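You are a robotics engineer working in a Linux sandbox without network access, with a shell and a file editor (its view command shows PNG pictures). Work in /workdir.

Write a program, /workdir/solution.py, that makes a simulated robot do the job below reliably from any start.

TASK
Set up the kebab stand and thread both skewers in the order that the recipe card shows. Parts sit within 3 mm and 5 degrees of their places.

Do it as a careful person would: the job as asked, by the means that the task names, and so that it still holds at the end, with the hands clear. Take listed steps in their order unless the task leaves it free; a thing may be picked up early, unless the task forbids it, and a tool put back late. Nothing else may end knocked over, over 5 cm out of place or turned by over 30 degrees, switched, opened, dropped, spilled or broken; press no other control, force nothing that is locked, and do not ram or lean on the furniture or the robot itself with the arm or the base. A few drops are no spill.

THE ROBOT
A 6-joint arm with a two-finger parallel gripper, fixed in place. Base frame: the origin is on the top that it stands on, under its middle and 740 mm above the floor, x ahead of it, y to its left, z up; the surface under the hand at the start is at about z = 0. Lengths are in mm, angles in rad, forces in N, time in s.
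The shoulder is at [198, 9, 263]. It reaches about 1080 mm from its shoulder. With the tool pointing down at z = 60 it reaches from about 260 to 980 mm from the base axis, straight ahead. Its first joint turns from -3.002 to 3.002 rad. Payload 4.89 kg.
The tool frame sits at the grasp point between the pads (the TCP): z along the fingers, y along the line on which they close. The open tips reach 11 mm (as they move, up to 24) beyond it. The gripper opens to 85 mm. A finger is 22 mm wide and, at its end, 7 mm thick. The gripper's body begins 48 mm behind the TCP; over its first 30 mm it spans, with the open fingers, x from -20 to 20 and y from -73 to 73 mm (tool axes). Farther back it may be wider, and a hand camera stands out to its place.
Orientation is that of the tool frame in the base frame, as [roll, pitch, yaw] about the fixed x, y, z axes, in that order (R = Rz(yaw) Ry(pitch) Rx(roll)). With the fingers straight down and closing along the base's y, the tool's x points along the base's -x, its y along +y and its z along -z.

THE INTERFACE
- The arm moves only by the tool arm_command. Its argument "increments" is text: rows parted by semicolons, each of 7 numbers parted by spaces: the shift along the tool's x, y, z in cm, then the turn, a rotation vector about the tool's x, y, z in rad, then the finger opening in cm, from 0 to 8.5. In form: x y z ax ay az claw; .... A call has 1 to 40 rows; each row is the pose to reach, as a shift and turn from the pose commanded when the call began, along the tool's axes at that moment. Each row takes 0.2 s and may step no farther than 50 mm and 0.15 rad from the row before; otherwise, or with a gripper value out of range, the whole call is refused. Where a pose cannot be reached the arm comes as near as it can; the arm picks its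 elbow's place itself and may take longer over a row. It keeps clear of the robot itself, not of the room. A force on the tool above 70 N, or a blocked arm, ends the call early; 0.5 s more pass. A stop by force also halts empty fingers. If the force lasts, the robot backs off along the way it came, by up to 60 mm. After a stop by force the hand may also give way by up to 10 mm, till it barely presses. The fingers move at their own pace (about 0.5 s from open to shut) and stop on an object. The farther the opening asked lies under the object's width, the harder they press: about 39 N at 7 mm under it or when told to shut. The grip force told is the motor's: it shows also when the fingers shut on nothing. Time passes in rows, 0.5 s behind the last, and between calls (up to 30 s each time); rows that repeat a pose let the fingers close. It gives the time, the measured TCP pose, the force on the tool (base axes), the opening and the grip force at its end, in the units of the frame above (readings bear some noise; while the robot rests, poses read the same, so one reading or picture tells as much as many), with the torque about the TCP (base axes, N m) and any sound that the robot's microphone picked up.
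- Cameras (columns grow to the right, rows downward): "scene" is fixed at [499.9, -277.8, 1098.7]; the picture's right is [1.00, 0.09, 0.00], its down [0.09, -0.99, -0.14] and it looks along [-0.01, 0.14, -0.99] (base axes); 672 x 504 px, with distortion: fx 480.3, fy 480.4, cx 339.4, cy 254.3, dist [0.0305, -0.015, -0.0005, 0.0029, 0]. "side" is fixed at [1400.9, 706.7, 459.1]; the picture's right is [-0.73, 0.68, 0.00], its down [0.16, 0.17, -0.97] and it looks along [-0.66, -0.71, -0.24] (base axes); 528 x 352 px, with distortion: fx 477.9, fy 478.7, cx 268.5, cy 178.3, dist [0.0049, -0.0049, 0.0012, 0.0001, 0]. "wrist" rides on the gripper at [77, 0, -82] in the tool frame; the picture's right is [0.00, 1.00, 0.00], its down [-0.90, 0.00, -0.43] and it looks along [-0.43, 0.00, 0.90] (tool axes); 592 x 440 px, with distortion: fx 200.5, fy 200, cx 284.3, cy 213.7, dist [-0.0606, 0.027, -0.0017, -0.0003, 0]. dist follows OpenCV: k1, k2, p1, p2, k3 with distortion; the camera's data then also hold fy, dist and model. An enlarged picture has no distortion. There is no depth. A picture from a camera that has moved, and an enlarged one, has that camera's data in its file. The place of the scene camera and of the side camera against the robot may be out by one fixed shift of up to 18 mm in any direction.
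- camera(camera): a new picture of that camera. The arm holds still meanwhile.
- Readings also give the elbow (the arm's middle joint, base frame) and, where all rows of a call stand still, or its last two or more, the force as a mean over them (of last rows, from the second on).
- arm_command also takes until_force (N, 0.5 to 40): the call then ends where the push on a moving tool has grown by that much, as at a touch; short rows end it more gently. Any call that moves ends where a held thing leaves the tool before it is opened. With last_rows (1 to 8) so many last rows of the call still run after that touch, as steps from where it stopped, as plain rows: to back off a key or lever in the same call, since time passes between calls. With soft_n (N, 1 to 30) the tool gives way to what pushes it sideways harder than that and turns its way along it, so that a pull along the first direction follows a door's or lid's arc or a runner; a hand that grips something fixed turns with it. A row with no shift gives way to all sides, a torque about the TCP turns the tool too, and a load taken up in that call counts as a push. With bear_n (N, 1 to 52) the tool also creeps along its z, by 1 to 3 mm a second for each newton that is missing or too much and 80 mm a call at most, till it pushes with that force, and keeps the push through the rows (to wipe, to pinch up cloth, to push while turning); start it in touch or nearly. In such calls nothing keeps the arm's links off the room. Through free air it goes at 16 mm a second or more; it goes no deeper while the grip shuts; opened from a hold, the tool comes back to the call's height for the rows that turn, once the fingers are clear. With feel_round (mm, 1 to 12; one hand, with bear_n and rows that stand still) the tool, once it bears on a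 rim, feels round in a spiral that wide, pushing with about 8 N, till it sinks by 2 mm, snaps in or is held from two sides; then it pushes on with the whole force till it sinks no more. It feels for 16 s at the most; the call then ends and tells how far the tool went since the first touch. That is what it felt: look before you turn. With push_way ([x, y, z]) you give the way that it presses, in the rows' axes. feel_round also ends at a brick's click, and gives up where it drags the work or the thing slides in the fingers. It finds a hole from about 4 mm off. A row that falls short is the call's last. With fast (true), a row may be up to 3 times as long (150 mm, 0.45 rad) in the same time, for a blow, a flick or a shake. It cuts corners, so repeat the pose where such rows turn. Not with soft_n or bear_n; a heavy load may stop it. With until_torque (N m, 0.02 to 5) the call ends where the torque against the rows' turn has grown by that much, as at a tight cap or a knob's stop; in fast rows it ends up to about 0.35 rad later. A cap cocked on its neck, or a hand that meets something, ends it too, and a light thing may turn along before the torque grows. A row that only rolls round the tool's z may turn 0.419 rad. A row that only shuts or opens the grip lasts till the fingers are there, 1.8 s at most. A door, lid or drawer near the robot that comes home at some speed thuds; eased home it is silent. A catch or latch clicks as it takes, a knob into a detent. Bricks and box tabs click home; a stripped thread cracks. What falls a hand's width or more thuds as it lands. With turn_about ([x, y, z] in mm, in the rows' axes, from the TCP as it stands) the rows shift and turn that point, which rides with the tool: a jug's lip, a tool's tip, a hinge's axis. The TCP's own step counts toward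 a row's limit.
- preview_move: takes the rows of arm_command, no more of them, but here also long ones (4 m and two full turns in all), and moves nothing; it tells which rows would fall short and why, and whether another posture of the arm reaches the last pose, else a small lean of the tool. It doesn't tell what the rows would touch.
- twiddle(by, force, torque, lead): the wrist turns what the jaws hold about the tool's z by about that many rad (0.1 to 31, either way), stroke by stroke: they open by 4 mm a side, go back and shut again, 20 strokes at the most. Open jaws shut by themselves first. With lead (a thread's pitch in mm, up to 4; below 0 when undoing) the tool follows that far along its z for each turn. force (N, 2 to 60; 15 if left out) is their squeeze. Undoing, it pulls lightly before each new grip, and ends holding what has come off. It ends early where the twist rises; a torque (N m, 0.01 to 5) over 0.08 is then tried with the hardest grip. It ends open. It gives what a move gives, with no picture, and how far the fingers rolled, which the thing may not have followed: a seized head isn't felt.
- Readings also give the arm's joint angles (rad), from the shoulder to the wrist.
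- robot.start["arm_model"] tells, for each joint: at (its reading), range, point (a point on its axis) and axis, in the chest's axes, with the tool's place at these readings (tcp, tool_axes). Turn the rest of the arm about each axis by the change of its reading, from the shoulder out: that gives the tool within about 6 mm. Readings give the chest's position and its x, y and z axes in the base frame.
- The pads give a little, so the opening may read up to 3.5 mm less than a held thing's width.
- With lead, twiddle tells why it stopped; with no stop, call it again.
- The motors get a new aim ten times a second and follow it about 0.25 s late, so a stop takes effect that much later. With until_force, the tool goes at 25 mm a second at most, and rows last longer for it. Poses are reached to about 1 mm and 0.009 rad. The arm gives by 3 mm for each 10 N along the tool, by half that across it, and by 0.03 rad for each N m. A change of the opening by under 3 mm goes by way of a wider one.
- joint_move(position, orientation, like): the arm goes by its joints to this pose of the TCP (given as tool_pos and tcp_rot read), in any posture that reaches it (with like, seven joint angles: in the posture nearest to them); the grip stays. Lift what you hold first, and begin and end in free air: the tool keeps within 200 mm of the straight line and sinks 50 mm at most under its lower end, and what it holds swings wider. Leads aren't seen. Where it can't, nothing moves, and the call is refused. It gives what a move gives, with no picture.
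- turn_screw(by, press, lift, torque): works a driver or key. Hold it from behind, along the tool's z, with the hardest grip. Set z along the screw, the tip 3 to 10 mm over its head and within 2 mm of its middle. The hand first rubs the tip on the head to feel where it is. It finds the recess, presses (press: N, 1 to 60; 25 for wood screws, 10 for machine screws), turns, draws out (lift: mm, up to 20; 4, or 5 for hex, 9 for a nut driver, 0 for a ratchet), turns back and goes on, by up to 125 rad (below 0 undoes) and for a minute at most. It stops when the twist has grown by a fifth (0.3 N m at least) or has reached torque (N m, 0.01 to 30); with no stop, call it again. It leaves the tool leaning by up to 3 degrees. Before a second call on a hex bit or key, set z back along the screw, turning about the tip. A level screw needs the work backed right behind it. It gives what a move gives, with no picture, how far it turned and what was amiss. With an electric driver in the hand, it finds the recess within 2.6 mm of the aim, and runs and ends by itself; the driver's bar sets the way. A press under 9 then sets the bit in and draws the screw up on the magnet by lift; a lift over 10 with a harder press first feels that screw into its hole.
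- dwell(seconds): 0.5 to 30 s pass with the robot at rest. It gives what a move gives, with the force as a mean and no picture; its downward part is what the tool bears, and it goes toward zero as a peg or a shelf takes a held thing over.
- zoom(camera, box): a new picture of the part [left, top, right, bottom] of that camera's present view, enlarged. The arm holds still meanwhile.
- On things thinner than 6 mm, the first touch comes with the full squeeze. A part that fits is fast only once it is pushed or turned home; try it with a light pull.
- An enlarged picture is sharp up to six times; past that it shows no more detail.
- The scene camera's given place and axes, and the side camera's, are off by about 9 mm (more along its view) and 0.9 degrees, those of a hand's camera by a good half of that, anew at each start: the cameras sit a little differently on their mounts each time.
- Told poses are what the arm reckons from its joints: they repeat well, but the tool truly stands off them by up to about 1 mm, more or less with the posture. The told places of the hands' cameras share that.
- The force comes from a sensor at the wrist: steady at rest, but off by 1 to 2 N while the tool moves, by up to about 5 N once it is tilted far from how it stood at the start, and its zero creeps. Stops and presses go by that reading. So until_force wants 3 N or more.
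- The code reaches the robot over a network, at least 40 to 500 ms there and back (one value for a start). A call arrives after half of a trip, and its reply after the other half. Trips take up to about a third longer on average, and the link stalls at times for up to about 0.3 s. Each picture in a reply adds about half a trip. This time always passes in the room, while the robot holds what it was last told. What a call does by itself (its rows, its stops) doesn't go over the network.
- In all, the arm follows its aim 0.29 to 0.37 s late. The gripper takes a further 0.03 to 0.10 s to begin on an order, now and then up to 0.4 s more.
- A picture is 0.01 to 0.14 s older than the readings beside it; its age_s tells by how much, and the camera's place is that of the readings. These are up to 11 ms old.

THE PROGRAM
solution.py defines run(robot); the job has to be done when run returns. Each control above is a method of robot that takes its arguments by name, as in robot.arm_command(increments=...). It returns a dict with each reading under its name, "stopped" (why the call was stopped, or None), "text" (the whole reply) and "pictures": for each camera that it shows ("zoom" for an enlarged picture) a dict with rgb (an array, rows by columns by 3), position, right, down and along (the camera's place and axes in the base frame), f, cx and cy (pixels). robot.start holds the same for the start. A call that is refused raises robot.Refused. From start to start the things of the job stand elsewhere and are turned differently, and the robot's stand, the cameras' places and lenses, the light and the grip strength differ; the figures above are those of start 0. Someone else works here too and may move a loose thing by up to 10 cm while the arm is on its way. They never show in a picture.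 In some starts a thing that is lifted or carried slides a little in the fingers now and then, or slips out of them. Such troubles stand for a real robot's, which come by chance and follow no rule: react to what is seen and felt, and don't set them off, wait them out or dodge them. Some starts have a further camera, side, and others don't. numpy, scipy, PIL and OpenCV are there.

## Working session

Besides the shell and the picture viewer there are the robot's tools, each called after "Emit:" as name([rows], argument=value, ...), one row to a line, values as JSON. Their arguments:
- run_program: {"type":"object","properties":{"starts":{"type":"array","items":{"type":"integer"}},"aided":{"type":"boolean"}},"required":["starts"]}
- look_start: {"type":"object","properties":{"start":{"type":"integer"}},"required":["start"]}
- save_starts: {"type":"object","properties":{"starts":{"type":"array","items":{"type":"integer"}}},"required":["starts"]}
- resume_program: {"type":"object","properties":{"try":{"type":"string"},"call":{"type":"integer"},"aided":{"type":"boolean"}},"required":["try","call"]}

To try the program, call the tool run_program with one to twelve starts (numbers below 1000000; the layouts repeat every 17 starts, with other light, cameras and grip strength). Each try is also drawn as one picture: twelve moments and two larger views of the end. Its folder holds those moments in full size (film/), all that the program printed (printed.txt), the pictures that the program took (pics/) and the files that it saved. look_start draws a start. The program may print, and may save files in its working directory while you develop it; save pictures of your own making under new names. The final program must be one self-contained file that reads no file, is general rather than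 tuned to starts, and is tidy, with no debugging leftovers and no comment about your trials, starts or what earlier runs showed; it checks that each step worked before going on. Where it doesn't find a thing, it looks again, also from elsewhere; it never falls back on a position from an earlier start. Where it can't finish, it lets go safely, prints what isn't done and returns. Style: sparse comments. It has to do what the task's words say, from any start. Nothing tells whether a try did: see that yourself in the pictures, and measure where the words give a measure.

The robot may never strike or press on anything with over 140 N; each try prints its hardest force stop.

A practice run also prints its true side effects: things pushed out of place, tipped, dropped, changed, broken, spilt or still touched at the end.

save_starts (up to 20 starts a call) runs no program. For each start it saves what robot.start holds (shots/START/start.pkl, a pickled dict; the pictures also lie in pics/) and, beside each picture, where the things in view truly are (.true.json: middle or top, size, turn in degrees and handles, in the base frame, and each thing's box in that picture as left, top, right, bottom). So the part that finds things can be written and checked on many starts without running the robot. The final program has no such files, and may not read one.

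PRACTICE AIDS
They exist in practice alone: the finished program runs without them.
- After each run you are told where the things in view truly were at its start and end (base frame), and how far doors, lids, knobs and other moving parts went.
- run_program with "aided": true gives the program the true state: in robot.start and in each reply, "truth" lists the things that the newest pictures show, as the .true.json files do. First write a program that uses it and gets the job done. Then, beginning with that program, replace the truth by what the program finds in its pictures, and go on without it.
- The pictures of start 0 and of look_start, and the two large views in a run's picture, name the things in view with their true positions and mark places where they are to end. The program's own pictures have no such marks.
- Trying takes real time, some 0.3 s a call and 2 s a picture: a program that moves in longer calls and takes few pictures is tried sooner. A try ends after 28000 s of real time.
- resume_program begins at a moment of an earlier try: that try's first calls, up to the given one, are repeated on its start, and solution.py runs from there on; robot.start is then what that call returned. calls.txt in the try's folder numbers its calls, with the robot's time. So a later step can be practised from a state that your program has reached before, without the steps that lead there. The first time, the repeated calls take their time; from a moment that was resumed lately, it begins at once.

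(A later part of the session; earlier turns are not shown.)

View /workdir/tmp/a.png

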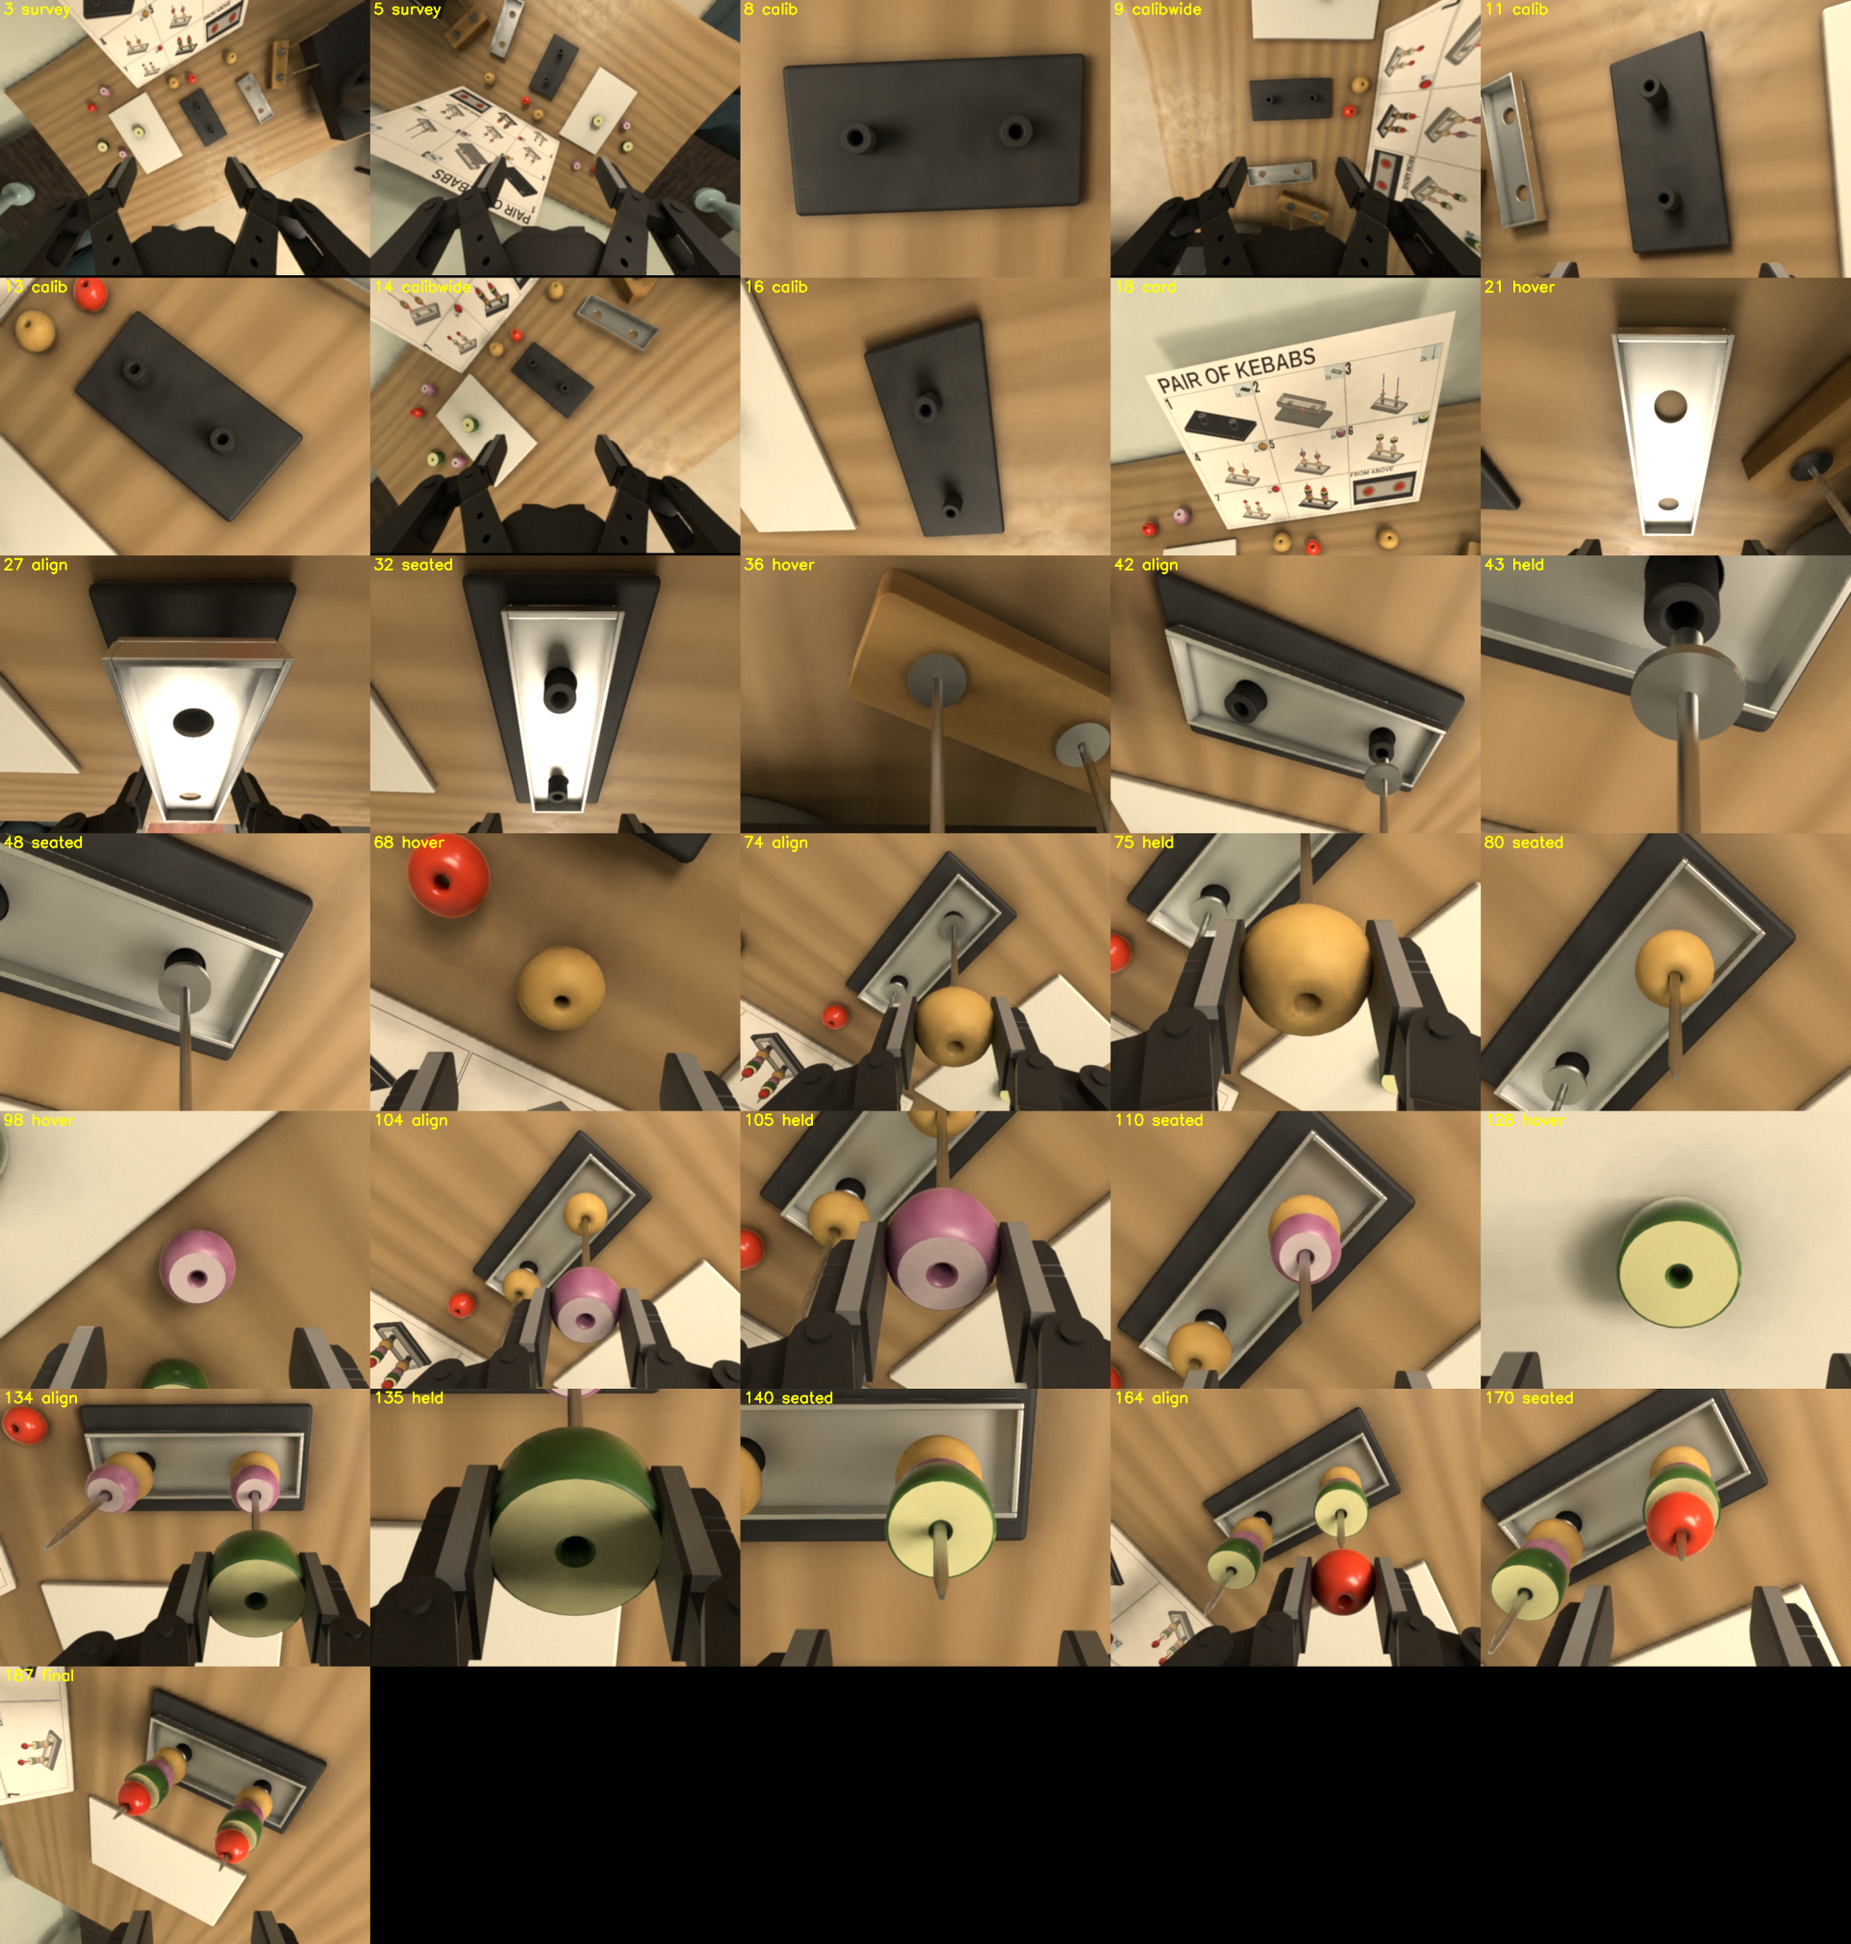

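Emit:
run_program(starts=[17,21,28,26,25,20], aided=true)

```text
start 17: the program ran to its end; ended at 406 s after 244 calls; force stops 0; side effects: none; picture: runs/013_start17/film.png
truly, at the start (base frame, mm): iron kebab stand middle [378.0, -369.0, 18.0], turned -180.0 degrees; drip trough middle [419.0, -119.0, 9.0], turned 148.0 degrees; steel skewer middle [211.0, -201.0, 77.0], turned 162.0 degrees; baby potato middle [491.0, -268.0, 14.0], turned -2.0 degrees; shallot chunk middle [829.0, -252.0, 12.0], turned 125.0 degrees; zucchini round middle [772.0, -512.0, 10.0], turned 134.0 degrees; cherry tomato middle [549.0, -146.0, 14.0], turned -85.0 degrees; steel skewer middle [186.0, -277.0, 77.0], turned 162.0 degrees; baby potato middle [713.0, -134.0, 17.0], turned -60.0 degrees; shallot chunk middle [573.0, -32.0, 12.0], turned -95.0 degrees; zucchini round middle [556.0, -292.0, 10.0], turned 19.0 degrees; cherry tomato middle [831.0, -178.0, 14.0], turned -179.0 degrees; skewer holder middle [199.0, -239.0, 13.0], turned 162.0 degrees; kebab recipe card middle [500.0, -552.0, 133.0], turned -179.0 degrees; white prep board middle [670.0, -290.0, 5.0], turned 180.0 degrees
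truly, at the end (base frame, mm): iron kebab stand middle [378.0, -369.0, 18.0], turned -180.0 degrees; drip trough middle [379.0, -369.0, 21.0], turned -180.0 degrees; steel skewer middle [328.0, -370.0, 87.0], turned -108.0 degrees; baby potato middle [428.0, -369.0, 53.0], turned 5.0 degrees; shallot chunk middle [829.0, -252.0, 12.0], turned 125.0 degrees; zucchini round middle [772.0, -512.0, 10.0], turned 134.0 degrees; cherry tomato middle [429.0, -369.0, 105.0], turned -109.0 degrees; steel skewer middle [428.0, -369.0, 87.0], turned -168.0 degrees; baby potato middle [331.0, -188.0, 14.0], turned -112.0 degrees; shallot chunk middle [429.0, -369.0, 79.0], turned -141.0 degrees; zucchini round middle [556.0, -292.0, 10.0], turned 19.0 degrees; cherry tomato middle [831.0, -178.0, 14.0], turned -179.0 degrees; kebab recipe card middle [500.0, -552.0, 133.0], turned -179.0 degrees; skewer holder middle [199.0, -239.0, 13.0], turned 162.0 degrees; white prep board middle [678.0, -282.0, 5.0], turned 179.0 degrees
6.4 [ 0.212 -0.604 -0.56   0.004  0.     0.002]
over [-0.21   0.52   0.296  0.002 -0.    -0.003]
   stop: stopped in row 7: the force on the tool changed by as much as was asked; the commanded pos 58.0 36.8
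put True [-0.312 -0.681 -0.2   -0.007 -0.002 -0.002]
grip skewer 4.3 37.1 [0.222 0.026 0.4   0.002 0.    0.002]
over [-0.025 -0.105 -0.1    0.002 -0.    -0.002]
   stop: stopped in row 6: the force on the tool changed by as much as was asked; the commanded pos 4.3 38.1
put True [-0.188 -0.337 -0.5    0.002 -0.    -0.002]
grip skewer 4.8 37.0 [-0.348 -0.116 -0.388 -0.002 -0.002 -0.   ]
over [-0.405  0.457 -0.781 -0.001  0.003 -0.002]
   stop: stopped in row 6: the force on the tool changed by as much as was asked; the commanded pos 4.3 37.3
put True [ 0.697 -0.176 -0.386  0.    -0.005 -0.002]
grip potato 36.4 18.3 [ 0.36  -0.023 -0.4   -0.002  0.    -0.003]
over [ 0.238  0.134 -0.6    0.001 -0.     0.001]
put False [ 0.213 -0.089 -0.     0.001 -0.     0.001]
grip potato 35.5 10.6 [ 1.347e+00 -8.280e-01 -3.900e+00  2.000e-03 -0.000e+00 -7.000e-03]
over [-0.252 -0.117  0.599 -0.003  0.003  0.002]
   stop: stopped in row 14: the force on the tool changed by as much as was asked; the commanded po 34.0 6.8
put True [-1.552e+00 -1.390e-01 -7.601e+00 -1.000e-03  3.000e-03  2.000e-03]
the potato did not go on
    ['heard: thud']
no room to take the potato
no room to take the potato
grip shallot 32.9 21.9 [-0.064 -0.077 -0.3   -0.007  0.    -0.002]
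over [ 0.707 -0.088 -0.201 -0.009 -0.     0.002]
put False [-0.238  0.66  -0.496 -0.     0.004  0.002]
no room to take the shallot
no room to take the shallot
no room to take the shallot
   stop: stopped in row 7: the force on the tool changed by as much as was asked; the commanded pos 64.0 0.2
the fingers met something by the zucchini
   stop: stopped in row 7: the force on the tool changed by as much as was asked; the commanded pos 64.0 0.2
the fingers met something by the zucchini
   stop: stopped in row 7: the force on the tool changed by as much as was asked; the commanded pos 64.0 0.1
the fingers met something by the zucchini
no room to take the zucchini
no room to take the zucchini
no room to take the zucchini
grip tomato 30.0 23.6 [-0.999 -0.055 -0.9    0.004 -0.006 -0.007]
over [-0.579 -0.337 -0.496 -0.002  0.001  0.003]
put False [ 3.650e-01  7.610e-01  3.495e+00 -2.000e-03 -1.000e-03 -5.000e-03]
no room to take the tomato
no room to take the tomato
no room to take the tomato
real 488.3400647640228 calls 244

start 21: the program ran to its end; ended at 383 s after 230 calls; force stops 0; side effects: none; picture: runs/013_start21/film.png
truly, at the start (base frame, mm): iron kebab stand middle [341.0, -365.0, 18.0], turned -3.0 degrees; drip trough middle [496.0, -147.0, 9.0], turned 62.0 degrees; steel skewer middle [278.0, -175.0, 77.0], turned 164.0 degrees; baby potato middle [827.0, -441.0, 24.0], turned -53.0 degrees; shallot chunk middle [757.0, -15.0, 12.0], turned -30.0 degrees; zucchini round middle [541.0, -336.0, 10.0], turned 0.0 degrees; cherry tomato middle [721.0, -210.0, 24.0], turned 7.0 degrees; steel skewer middle [256.0, -251.0, 77.0], turned 164.0 degrees; baby potato middle [615.0, -258.0, 14.0], turned -6.0 degrees; shallot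 chunk middle [622.0, -340.0, 12.0], turned -136.0 degrees; zucchini round middle [844.0, -271.0, 16.0], turned 42.0 degrees; cherry tomato middle [481.0, -323.0, 14.0], turned -108.0 degrees; white prep board middle [744.0, -305.0, 5.0], turned 179.0 degrees; kebab recipe card middle [407.0, -552.0, 133.0], turned -177.0 degrees; skewer holder middle [267.0, -213.0, 13.0], turned 164.0 degrees
truly, at the end (base frame, mm): iron kebab stand middle [341.0, -365.0, 18.0], turned -3.0 degrees; drip trough middle [341.0, -365.0, 21.0], turned -3.0 degrees; steel skewer middle [443.0, -400.0, 33.0], turned 35.0 degrees; baby potato middle [418.0, -380.0, 43.0], turned -153.0 degrees; shallot chunk middle [465.0, -418.0, 24.0], turned 144.0 degrees; zucchini round middle [291.0, -363.0, 101.0], turned -32.0 degrees; cherry tomato middle [317.0, -355.0, 31.0], turned 72.0 degrees; steel skewer middle [292.0, -363.0, 87.0], turned 162.0 degrees; baby potato middle [291.0, -363.0, 53.0], turned -56.0 degrees; shallot chunk middle [291.0, -363.0, 79.0], turned -163.0 degrees; zucchini round middle [482.0, -432.0, 20.0], turned 84.0 degrees; cherry tomato middle [291.0, -362.0, 125.0], turned -133.0 degrees; skewer holder middle [267.0, -213.0, 13.0], turned 164.0 degrees; kebab recipe card middle [407.0, -552.0, 133.0], turned -177.0 degrees
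 -0.001  0.006]
   stop: stopped in row 6: the force on the tool changed by as much as was asked; the commanded pos 4.8 40.9
put True [-0.591  0.099 -0.199  0.002 -0.001 -0.001]
grip skewer 4.8 40.3 [ 0.057  0.51  -0.089 -0.002  0.003 -0.   ]
over [-0.35   0.793 -0.029  0.004  0.002  0.002]
   stop: stopped in row 6: the force on the tool changed by as much as was asked; the commanded pos 4.8 40.6
put True [-0.267 -0.508 -0.559 -0.004  0.002  0.004]
grip potato 36.8 16.3 [-0.331  0.539  0.3    0.     0.     0.003]
over [ 0.237 -0.335  0.4   -0.006 -0.004  0.005]
put False [-0.085 -0.172 -0.2    0.001  0.005 -0.004]
grip potato 37.2 20.3 [ 0.012  0.141 -0.2    0.004  0.002  0.001]
over [-0.192  0.858 -0.003  0.005  0.     0.   ]
put False [-0.023 -0.53   0.402 -0.003  0.002 -0.001]
grip shallot 32.8 15.8 [-0.31  -0.063 -0.2   -0.    -0.002  0.   ]
over [ 0.361 -0.314 -0.501  0.002 -0.001  0.   ]
put False [-0.038 -0.293 -0.1    0.002 -0.001  0.   ]
grip shallot 33.5 20.3 [-0.337 -0.383 -0.4    0.006  0.003  0.004]
over [ 0.177  0.039 -0.102 -0.004 -0.005  0.004]
put False [-0.035 -0.148  0.098 -0.002  0.004  0.004]
grip zucchini 34.5 0.0 [-0.388 -0.678  0.2    0.001  0.     0.005]
the fingers did not get the zucchini
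grip zucchini 37.6 17.4 [-0.273  0.073 -0.4    0.006  0.002 -0.002]
over [ 0.089  0.556 -0.003  0.     0.003 -0.004]
put False [-0.436  0.083  0.199  0.     0.003 -0.002]
grip zucchini 39.3 25.3 [-7.65e-01 -8.81e-01 -4.50e+00  4.00e-03  0.00e+00  0.00e+00]
over [ 0.077 -0.118 -0.503 -0.    -0.003 -0.003]
   stop: stopped in row 5: the force on the tool changed by as much as was asked; the commanded pos 38.7 24.1
put True [-5.4300e-01 -1.3100e-01 -4.8303e+01 -0.0000e+00 -5.0000e-03 -3.0000e-03]
the zucchini did not go on
grip zucchini 48.8 43.8 [-0.033 -0.4   -0.964 -0.005 -0.    -0.002]
the fingers did not get the zucchini
grip zucchini 49.7 43.9 [-2.740e-01 -2.000e-01 -1.001e+00 -4.000e-03 -0.000e+00 -1.000e-03]
the fingers did not get the zucchini
grip tomato 29.2 16.0 [-0.2    0.2    0.4   -0.002 -0.002 -0.   ]
over [ 0.17   0.509  0.5   -0.002  0.007  0.002]
   stop: stopped in row 11: the force on the tool changed by as much as was asked; the commanded po 29.2 15.6
put True [-0.027  0.05  -0.5    0.001 -0.006  0.001]
grip tomato 30.0 19.1 [ 0.649 -0.615 -0.1   -0.004 -0.004  0.007]
over [ 0.306  0.687  0.203  0.002 -0.003 -0.003]
put False [-3.440e-01 -3.440e-01  2.702e+00 -2.000e-03 -0.000e+00  3.000e-03]
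real 540.3276042938232 calls 230

start 28: the program ran to its end; ended at 504 s after 269 calls; force stops 0; side effects: none; picture: runs/013_start28/film.png
truly, at the start (base frame, mm): iron kebab stand middle [198.0, -496.0, 18.0], turned 71.0 degrees; drip trough middle [91.0, -392.0, 9.0], turned -140.0 degrees; steel skewer middle [-11.0, -290.0, 77.0], turned 98.0 degrees; baby potato middle [389.0, -846.0, 14.0], turned -139.0 degrees; shallot chunk middle [296.0, -701.0, 22.0], turned -85.0 degrees; zucchini round middle [267.0, -875.0, 18.0], turned 113.0 degrees; cherry tomato middle [304.0, -563.0, 15.0], turned -71.0 degrees; steel skewer middle [-90.0, -300.0, 77.0], turned 98.0 degrees; baby potato middle [42.0, -579.0, 14.0], turned -40.0 degrees; shallot chunk middle [478.0, -489.0, 12.0], turned -87.0 degrees; zucchini round middle [193.0, -754.0, 20.0], turned 15.0 degrees; cherry tomato middle [98.0, -678.0, 14.0], turned 121.0 degrees
truly, at the end (base frame, mm): iron kebab stand middle [198.0, -496.0, 18.0], turned 71.0 degrees; drip trough middle [198.0, -496.0, 21.0], turned -109.0 degrees; steel skewer middle [181.0, -543.0, 87.0], turned 169.0 degrees; baby potato middle [216.0, -448.0, 53.0], turned 60.0 degrees; shallot chunk middle [182.0, -543.0, 79.0], turned -89.0 degrees; zucchini round middle [215.0, -448.0, 101.0], turned 123.0 degrees; cherry tomato middle [196.0, -468.0, 31.0], turned -81.0 degrees; steel skewer middle [215.0, -448.0, 87.0], turned 147.0 degrees; baby potato middle [181.0, -543.0, 53.0], turned -37.0 degrees; shallot chunk middle [215.0, -449.0, 79.0], turned -112.0 degrees; zucchini round middle [182.0, -543.0, 101.0], turned 14.0 degrees; cherry tomato middle [98.0, -678.0, 14.0], turned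 121.0 degrees; white prep board middle [296.0, -718.0, 5.0], turned 137.0 degrees; kebab recipe card middle [-54.0, -755.0, 133.0], turned 135.0 degrees; skewer holder middle [-51.0, -295.0, 13.0], turned 98.0 degrees
by as much as was asked; the commanded pos 58.0 39.1
put True [-0.202  0.088 -0.091  0.003  0.007 -0.   ]
grip skewer 4.3 40.0 [-0.092  0.004 -0.339 -0.007  0.003 -0.001]
over [-0.252 -0.339 -0.069 -0.001  0.002  0.003]
   stop: stopped in row 6: the force on the tool changed by as much as was asked; the commanded pos 4.3 39.5
put True [-0.585  0.63  -0.07   0.004 -0.005 -0.001]
grip skewer 4.7 39.2 [ 0.549  0.005 -0.486  0.002  0.006  0.007]
over [ 0.009  0.136  0.287  0.003 -0.     0.001]
   stop: stopped in row 6: the force on the tool changed by as much as was asked; the commanded pos 4.7 39.3
put True [-0.128 -0.224 -0.456 -0.004 -0.002 -0.003]
grip potato 36.0 7.9 [-0.233  0.298 -0.39   0.001  0.002 -0.002]
over [-0.359  0.114  0.406 -0.    -0.004 -0.   ]
put False [0.625 0.157 0.144 0.001 0.005 0.002]
grip potato 36.4 10.9 [ 0.489 -0.145 -0.791 -0.002  0.004 -0.005]
over [-0.153 -0.461  0.764 -0.002 -0.     0.004]
put False [-0.475  0.528 -0.702  0.     0.005 -0.002]
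grip shallot 33.1 14.6 [ 0.331  0.539 -0.1   -0.002  0.001  0.   ]
over [-0.013  0.706  0.2    0.001 -0.001 -0.004]
put False [ 0.365 -0.116 -0.201 -0.    -0.001  0.005]
grip shallot 29.2 0.0 [-0.383  0.337 -0.3    0.001  0.     0.003]
the fingers did not get the shallot
grip shallot 33.5 16.8 [0.423 0.481 0.5   0.002 0.002 0.002]
over [-0.231  0.462  0.1    0.004 -0.002  0.005]
put False [ 0.496  0.422  0.201 -0.001 -0.    -0.003]
grip zucchini 38.2 15.1 [-0.453 -0.367 -0.6    0.001  0.003 -0.   ]
over [-0.014  0.551 -0.201 -0.001  0.006  0.   ]
put False [-0.241 -0.111 -0.401 -0.001 -0.003  0.   ]
grip zucchini 40.7 25.0 [-0.854 -0.008 -2.5   -0.004  0.003 -0.005]
over [-0.525  0.142  0.199  0.    -0.001 -0.003]
   stop: stopped in row 5: the force on the tool changed by as much as was asked; the commanded pos 40.3 24.1
put True [-2.81e-01  4.19e-01 -4.84e+01  0.00e+00 -1.00e-03 -3.00e-03]
the zucchini did not go on
no room to take the zucchini
no room to take the zucchini
grip tomato 29.9 12.4 [ 0.539  0.4   -0.9    0.004  0.004  0.002]
over [-0.066 -0.08   0.501  0.002 -0.002  0.001]
   stop: stopped in row 3: the force on the tool changed by as much as was asked; the commanded pos 29.5 12.5
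put True [-2.6800e-01 -4.6100e-01 -4.8099e+01 -0.0000e+00 -2.0000e-03  1.0000e-03]
the tomato did not go on
    ['heard: thud']
no room to take the tomato
no room to take the tomato
no room to take the tomato
no room to take the tomato
no room to take the tomato
real 611.5222425460815 calls 269

start 26: the program ran to its end; ended at 337 s after 193 calls; force stops 0; side effects: none; picture: runs/013_start26/film.png
truly, at the start (base frame, mm): iron kebab stand middle [93.0, 430.0, 18.0], turned -68.0 degrees; drip trough middle [300.0, 480.0, 9.0], turned -96.0 degrees; steel skewer middle [233.0, 174.0, 77.0], turned -128.0 degrees; baby potato middle [156.0, 588.0, 14.0], turned 54.0 degrees; shallot chunk middle [65.0, 580.0, 12.0], turned -25.0 degrees; zucchini round middle [211.0, 889.0, 10.0], turned 80.0 degrees; cherry tomato middle [292.0, 864.0, 14.0], turned -73.0 degrees; steel skewer middle [296.0, 125.0, 77.0], turned -128.0 degrees; baby potato middle [426.0, 848.0, 14.0], turned 71.0 degrees; shallot chunk middle [581.0, 718.0, 12.0], turned 174.0 degrees; zucchini round middle [400.0, 557.0, 10.0], turned -48.0 degrees; cherry tomato middle [213.0, 480.0, 14.0], turned 3.0 degrees; kebab recipe card middle [563.0, 408.0, 133.0], turned -87.0 degrees; white prep board middle [290.0, 720.0, 5.0], turned -90.0 degrees; skewer holder middle [265.0, 150.0, 13.0], turned -128.0 degrees
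truly, at the end (base frame, mm): iron kebab stand middle [93.0, 430.0, 18.0], turned -68.0 degrees; drip trough middle [93.0, 431.0, 21.0], turned -67.0 degrees; steel skewer middle [74.0, 476.0, 87.0], turned -156.0 degrees; baby potato middle [74.0, 476.0, 53.0], turned 61.0 degrees; shallot chunk middle [75.0, 476.0, 79.0], turned -28.0 degrees; zucchini round middle [112.0, 383.0, 101.0], turned 54.0 degrees; cherry tomato middle [112.0, 384.0, 125.0], turned -80.0 degrees; steel skewer middle [112.0, 383.0, 87.0], turned 132.0 degrees; baby potato middle [111.0, 383.0, 53.0], turned -70.0 degrees; shallot chunk middle [113.0, 384.0, 79.0], turned 72.0 degrees; zucchini round middle [75.0, 476.0, 101.0], turned -28.0 degrees; cherry tomato middle [75.0, 476.0, 125.0], turned 18.0 degrees; white prep board middle [290.0, 720.0, 5.0], turned -90.0 degrees; skewer holder middle [265.0, 150.0, 13.0], turned -128.0 degrees; kebab recipe card middle [563.0, 408.0, 133.0], turned -87.0 degrees
anded pos 58.0 37.0
put True [-0.295  0.294  0.102 -0.002  0.001 -0.005]
grip skewer 4.8 37.5 [-0.35  -0.2    0.1    0.001  0.001 -0.   ]
over [-0.17   0.006  0.24   0.002 -0.003  0.008]
   stop: stopped in row 6: the force on the tool changed by as much as was asked; the commanded pos 4.8 37.1
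put True [-0.498 -0.212 -0.202  0.004 -0.    -0.002]
grip skewer 4.8 37.0 [ 0.157 -0.284 -0.197  0.001  0.     0.004]
over [-0.399  0.059 -0.173  0.001 -0.006 -0.003]
   stop: stopped in row 6: the force on the tool changed by as much as was asked; the commanded pos 4.8 36.9
put True [ 0.074  0.345 -0.496 -0.    -0.001  0.002]
grip potato 37.2 14.6 [-0.2    0.5   -0.6    0.002  0.002  0.004]
over [-0.031 -0.086  0.501 -0.001 -0.002 -0.005]
put False [ 0.06   0.217  0.001 -0.    -0.001  0.004]
grip potato 36.9 14.7 [-0.068  0.136  0.29  -0.004 -0.    -0.001]
over [-0.076  0.623 -0.185  0.006  0.004  0.003]
put False [-0.14   0.11   0.659  0.    -0.003 -0.006]
grip shallot 33.2 15.4 [-0.046 -0.313  0.5   -0.002  0.003 -0.004]
over [ 0.59  -0.025 -0.398 -0.    -0.002  0.   ]
put False [ 0.086 -0.046  0.801 -0.    -0.002  0.   ]
   preview: would fall short: row 28, 29, 30, 31, 32, 33, 34, 35, 36 (row 28: joint 6 at its end (1 is at the shoulder); short by 4.
   preview: would fall short: row 28, 29, 30, 31, 32, 33, 34, 35, 36, 37, 38, 39 (row 28: joint 3 at its end (1 is at the shoulder);
grip shallot 31.6 11.3 [ 0.379  0.071 -0.372  0.003  0.005  0.002]
over [-0.846  0.336 -0.072  0.004  0.004  0.002]
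put False [ 0.19  -0.167 -0.674  0.001 -0.007 -0.002]
grip zucchini 38.0 19.4 [ 0.064  0.077  0.4   -0.002 -0.     0.   ]
over [-0.617 -0.25  -0.001 -0.005 -0.     0.003]
put False [-0.048 -0.12   0.4    0.    -0.003  0.003]
grip zucchini 38.0 15.2 [ 0.615  0.521 -0.2    0.006  0.     0.002]
over [-0.731 -0.511  0.005 -0.002  0.001 -0.004]
put False [ 0.214 -0.07  -0.597  0.002 -0.006  0.004]
grip tomato 29.6 14.7 [ 0.087  0.05   0.1    0.007 -0.004 -0.007]
over [-0.612  0.403 -0.901  0.001 -0.003 -0.004]
   stop: stopped in row 11: the force on the tool changed by as much as was asked; the commanded po 29.1 13.1
put True [-0.391  0.473  0.498  0.001 -0.003 -0.004]
grip tomato 28.8 11.3 [-0.279 -0.756  0.1    0.002 -0.002 -0.002]
over [-0.049  0.545 -0.402  0.002  0.004 -0.001]
   stop: stopped in row 11: the force on the tool changed by as much as was asked; the commanded po 28.8 11.0
put True [-0.44   0.417 -0.401  0.004 -0.005 -0.001]
real 458.2316007614136 calls 193

start 25: the program ran to its end; ended at 410 s after 205 calls; force stops 0; side effects: none; picture: runs/013_start25/film.png
truly, at the start (base frame, mm): iron kebab stand middle [431.0, -278.0, 18.0], turned -2.0 degrees; drip trough middle [499.0, -22.0, 9.0], turned 127.0 degrees; steel skewer middle [206.0, -129.0, 77.0], turned -179.0 degrees; baby potato middle [744.0, -66.0, 24.0], turned -44.0 degrees; shallot chunk middle [839.0, -260.0, 12.0], turned 100.0 degrees; zucchini round middle [756.0, -386.0, 10.0], turned 170.0 degrees; cherry tomato middle [586.0, -257.0, 14.0], turned 176.0 degrees; steel skewer middle [207.0, -209.0, 77.0], turned -179.0 degrees; baby potato middle [832.0, -407.0, 14.0], turned -106.0 degrees; shallot chunk middle [676.0, -164.0, 22.0], turned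 50.0 degrees; zucchini round middle [890.0, -102.0, 10.0], turned 177.0 degrees; cherry tomato middle [385.0, -149.0, 14.0], turned 3.0 degrees; white prep board middle [716.0, -171.0, 5.0], turned -180.0 degrees; skewer holder middle [207.0, -169.0, 13.0], turned -179.0 degrees; kebab recipe card middle [486.0, -458.0, 133.0], turned -179.0 degrees
truly, at the end (base frame, mm): iron kebab stand middle [431.0, -278.0, 18.0], turned -2.0 degrees; drip trough middle [431.0, -278.0, 21.0], turned 178.0 degrees; steel skewer middle [481.0, -280.0, 87.0], turned -67.0 degrees; baby potato middle [380.0, -275.0, 53.0], turned -84.0 degrees; shallot chunk middle [481.0, -280.0, 79.0], turned 83.0 degrees; zucchini round middle [381.0, -276.0, 101.0], turned 90.0 degrees; cherry tomato middle [482.0, -280.0, 125.0], turned 165.0 degrees; steel skewer middle [381.0, -276.0, 87.0], turned 75.0 degrees; baby potato middle [482.0, -279.0, 53.0], turned 133.0 degrees; shallot chunk middle [382.0, -276.0, 79.0], turned 5.0 degrees; zucchini round middle [481.0, -280.0, 101.0], turned 142.0 degrees; cherry tomato middle [382.0, -276.0, 125.0], turned -9.0 degrees; kebab recipe card middle [486.0, -458.0, 133.0], turned -179.0 degrees; skewer holder middle [207.0, -169.0, 13.0], turned -179.0 degrees; white prep board middle [716.0, -171.0, 5.0], turned -180.0 degrees
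e+01  2.0000e-03 -1.0000e-03  6.0000e-03]
the trough did not go on
grip trough 58.1 21.9 [ 0.207  0.193 -0.36  -0.002  0.002  0.004]
over [-0.401  0.242  0.799  0.003  0.004  0.   ]
   stop: stopped in row 7: the force on the tool changed by as much as was asked; the commanded pos 58.1 21.6
put True [-0.715 -0.145 -0.102 -0.002  0.002  0.   ]
grip skewer 4.8 20.8 [ 0.331 -0.222 -0.471 -0.002 -0.002  0.002]
over [ 0.01   0.87  -0.098 -0.001 -0.003 -0.004]
   stop: stopped in row 6: the force on the tool changed by as much as was asked; the commanded pos 4.8 20.7
put True [-0.104 -0.341 -0.323  0.003  0.002 -0.002]
grip skewer 4.8 20.9 [ 0.486  0.375  0.121 -0.009 -0.    -0.001]
over [ 0.652  0.479 -0.734 -0.002  0.004 -0.001]
   stop: stopped in row 6: the force on the tool changed by as much as was asked; the commanded pos 4.8 21.0
put True [-0.703  0.02  -0.791 -0.002 -0.005  0.001]
grip potato 35.9 6.3 [ 0.017  0.538  0.3   -0.006  0.004  0.004]
over [-0.045  0.147 -0.803  0.002 -0.001 -0.003]
put False [ 0.097  0.823  0.702  0.003 -0.     0.006]
grip potato 38.1 10.9 [ 0.043  0.171 -0.281 -0.005  0.    -0.   ]
over [ 0.05  -0.267  0.026  0.003 -0.004  0.002]
put False [ 0.183 -0.37  -0.013  0.003 -0.006  0.002]
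grip shallot 33.7 11.2 [-0.191 -0.643  0.2    0.006  0.     0.007]
over [-0.217 -0.231 -0.303  0.     0.002 -0.002]
put False [-0.524 -0.152  0.197 -0.002  0.002 -0.002]
grip shallot 33.7 11.2 [-0.2    0.2   -0.4   -0.    -0.003  0.002]
over [-0.167 -0.013 -0.6   -0.001 -0.006  0.004]
put False [ 0.06   0.004  0.5   -0.001 -0.004 -0.005]
grip zucchini 36.6 6.1 [ 0.355  0.325 -0.138 -0.001 -0.002  0.001]
over [ 0.17   0.393  0.472  0.004 -0.005 -0.004]
put False [ 0.254 -0.387 -0.484 -0.003 -0.001 -0.003]
grip zucchini 38.1 8.4 [-0.151  0.278 -0.6   -0.002 -0.     0.002]
over [-0.6   -0.043 -0.101 -0.002  0.002  0.003]
put False [ 0.405  0.306 -0.5    0.003 -0.003 -0.002]
grip tomato 28.9 6.5 [ 0.154 -0.162  0.2   -0.002  0.    -0.004]
over [-0.096  0.751 -0.099 -0.004 -0.     0.004]
   stop: stopped in row 11: the force on the tool changed by as much as was asked; the commanded po 28.9 6.8
put True [ 0.046 -0.16  -0.2   -0.004 -0.002 -0.004]
grip tomato 30.7 11.5 [ 0.18  -0.133  0.3    0.004  0.003 -0.001]
over [-0.059 -0.376  0.4   -0.003 -0.001  0.003]
   stop: stopped in row 11: the force on the tool changed by as much as was asked; the commanded po 30.7 10.9
put True [ 0.483  0.159 -0.3   -0.003  0.002  0.001]
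real 545.924015045166 calls 205

start 20: the program ran to its end; ended at 347 s after 186 calls; force stops 0; side effects: none; picture: runs/013_start20/film.png
truly, at the start (base frame, mm): iron kebab stand middle [345.0, -308.0, 18.0], turned -47.0 degrees; drip trough middle [321.0, -105.0, 9.0], turned -144.0 degrees; steel skewer middle [261.0, 47.0, 77.0], turned 164.0 degrees; baby potato middle [532.0, -288.0, 14.0], turned -8.0 degrees; shallot chunk middle [400.0, -171.0, 12.0], turned 148.0 degrees; zucchini round middle [796.0, -346.0, 10.0], turned 149.0 degrees; cherry tomato middle [597.0, -540.0, 24.0], turned 66.0 degrees; steel skewer middle [239.0, -30.0, 77.0], turned 164.0 degrees; baby potato middle [741.0, -305.0, 14.0], turned -160.0 degrees; shallot chunk middle [425.0, -432.0, 12.0], turned 23.0 degrees; zucchini round middle [479.0, -85.0, 10.0], turned -121.0 degrees; cherry tomato middle [553.0, -633.0, 14.0], turned -152.0 degrees; kebab recipe card middle [310.0, -560.0, 133.0], turned 135.0 degrees
truly, at the end (base frame, mm): iron kebab stand middle [345.0, -308.0, 18.0], turned -47.0 degrees; drip trough middle [345.0, -308.0, 21.0], turned 133.0 degrees; steel skewer middle [379.0, -345.0, 87.0], turned -142.0 degrees; baby potato middle [311.0, -272.0, 53.0], turned -31.0 degrees; shallot chunk middle [379.0, -345.0, 79.0], turned 126.0 degrees; zucchini round middle [380.0, -345.0, 101.0], turned 130.0 degrees; cherry tomato middle [311.0, -272.0, 125.0], turned 69.0 degrees; steel skewer middle [311.0, -272.0, 87.0], turned -153.0 degrees; baby potato middle [379.0, -344.0, 53.0], turned 174.0 degrees; shallot chunk middle [311.0, -272.0, 79.0], turned 19.0 degrees; zucchini round middle [311.0, -272.0, 101.0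], turned -166.0 degrees; cherry tomato middle [379.0, -345.0, 125.0], turned 130.0 degrees; skewer holder middle [250.0, 9.0, 13.0], turned 164.0 degrees; kebab recipe card middle [310.0, -560.0, 133.0], turned 135.0 degrees; white prep board middle [587.0, -431.0, 5.0], turned 135.0 degrees
grip trough 58.0 26.0 [-0.257 -0.593 -0.462  0.006 -0.001  0.002]
over [-0.467 -0.338 -0.203 -0.004 -0.004  0.004]
   stop: stopped in row 7: the force on the tool changed by as much as was asked; the commanded pos 58.0 25.6
put True [-0.355  0.082  0.022  0.001  0.001 -0.005]
grip skewer 4.8 24.9 [ 0.195 -0.377  0.141  0.003  0.004  0.006]
over [-0.277  0.09   0.34   0.005 -0.006 -0.001]
   stop: stopped in row 6: the force on the tool changed by as much as was asked; the commanded pos 4.8 24.7
put True [ 0.059  0.136 -0.463 -0.005 -0.002  0.003]
grip skewer 4.8 25.2 [ 0.208  0.215  0.135 -0.004 -0.    -0.008]
over [ 0.067 -0.591 -0.468 -0.002 -0.003 -0.002]
   stop: stopped in row 6: the force on the tool changed by as much as was asked; the commanded pos 4.8 23.9
put True [-0.038  0.403 -0.421  0.    -0.001 -0.002]
grip potato 36.8 9.0 [-0.166  0.269 -0.2    0.002 -0.    -0.005]
over [-0.068 -0.572  0.001  0.002  0.003  0.005]
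put False [-0.231  0.04   0.     0.     0.     0.   ]
grip potato 38.0 11.1 [-0.598 -0.111 -0.6   -0.004 -0.002  0.001]
over [-0.066 -0.175  0.1    0.004  0.    -0.002]
put False [ 0.045 -0.087 -0.2   -0.005  0.    -0.002]
grip shallot 33.5 10.1 [-0.    -0.     0.4   -0.    -0.004  0.005]
over [ 0.122  0.331 -0.     0.004 -0.001  0.001]
put False [-0.24  -0.147  0.301 -0.003  0.004  0.001]
grip shallot 33.1 10.3 [-0.547 -0.333  0.1   -0.006  0.003 -0.   ]
over [ 0.368  0.18  -0.296 -0.005  0.    -0.005]
put False [-0.054  0.116  0.402  0.004  0.002  0.002]
grip zucchini 38.0 10.3 [ 0.4   -0.4   -0.1   -0.002 -0.005  0.002]
over [ 0.149  0.805  0.401  0.003 -0.002 -0.001]
put False [-1.013  0.141 -0.694 -0.002  0.003 -0.002]
grip zucchini 38.4 9.7 [ 0.504 -0.077  0.6   -0.006  0.    -0.001]
over [-0.364 -0.064 -0.3   -0.003 -0.002  0.006]
put False [-0.143  0.394  0.002 -0.005  0.    -0.004]
grip tomato 30.8 12.5 [ 0.914 -0.12   0.1   -0.004 -0.002 -0.001]
over [-1.014 -0.602 -0.5   -0.005  0.004 -0.004]
   stop: stopped in row 11: the force on the tool changed by as much as was asked; the commanded po 30.8 13.1
put True [ 0.234  0.063 -0.3   -0.    -0.007 -0.004]
grip tomato 30.4 10.7 [ 0.772  0.236 -0.043 -0.003  0.004  0.002]
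over [ 0.373  0.609 -0.097  0.004 -0.006 -0.002]
   stop: stopped in row 11: the force on the tool changed by as much as was asked; the commanded po 30.4 10.9
put True [ 0.37  -0.45  -0.411 -0.003 -0.     0.   ]
real 460.2115433216095 calls 186
```

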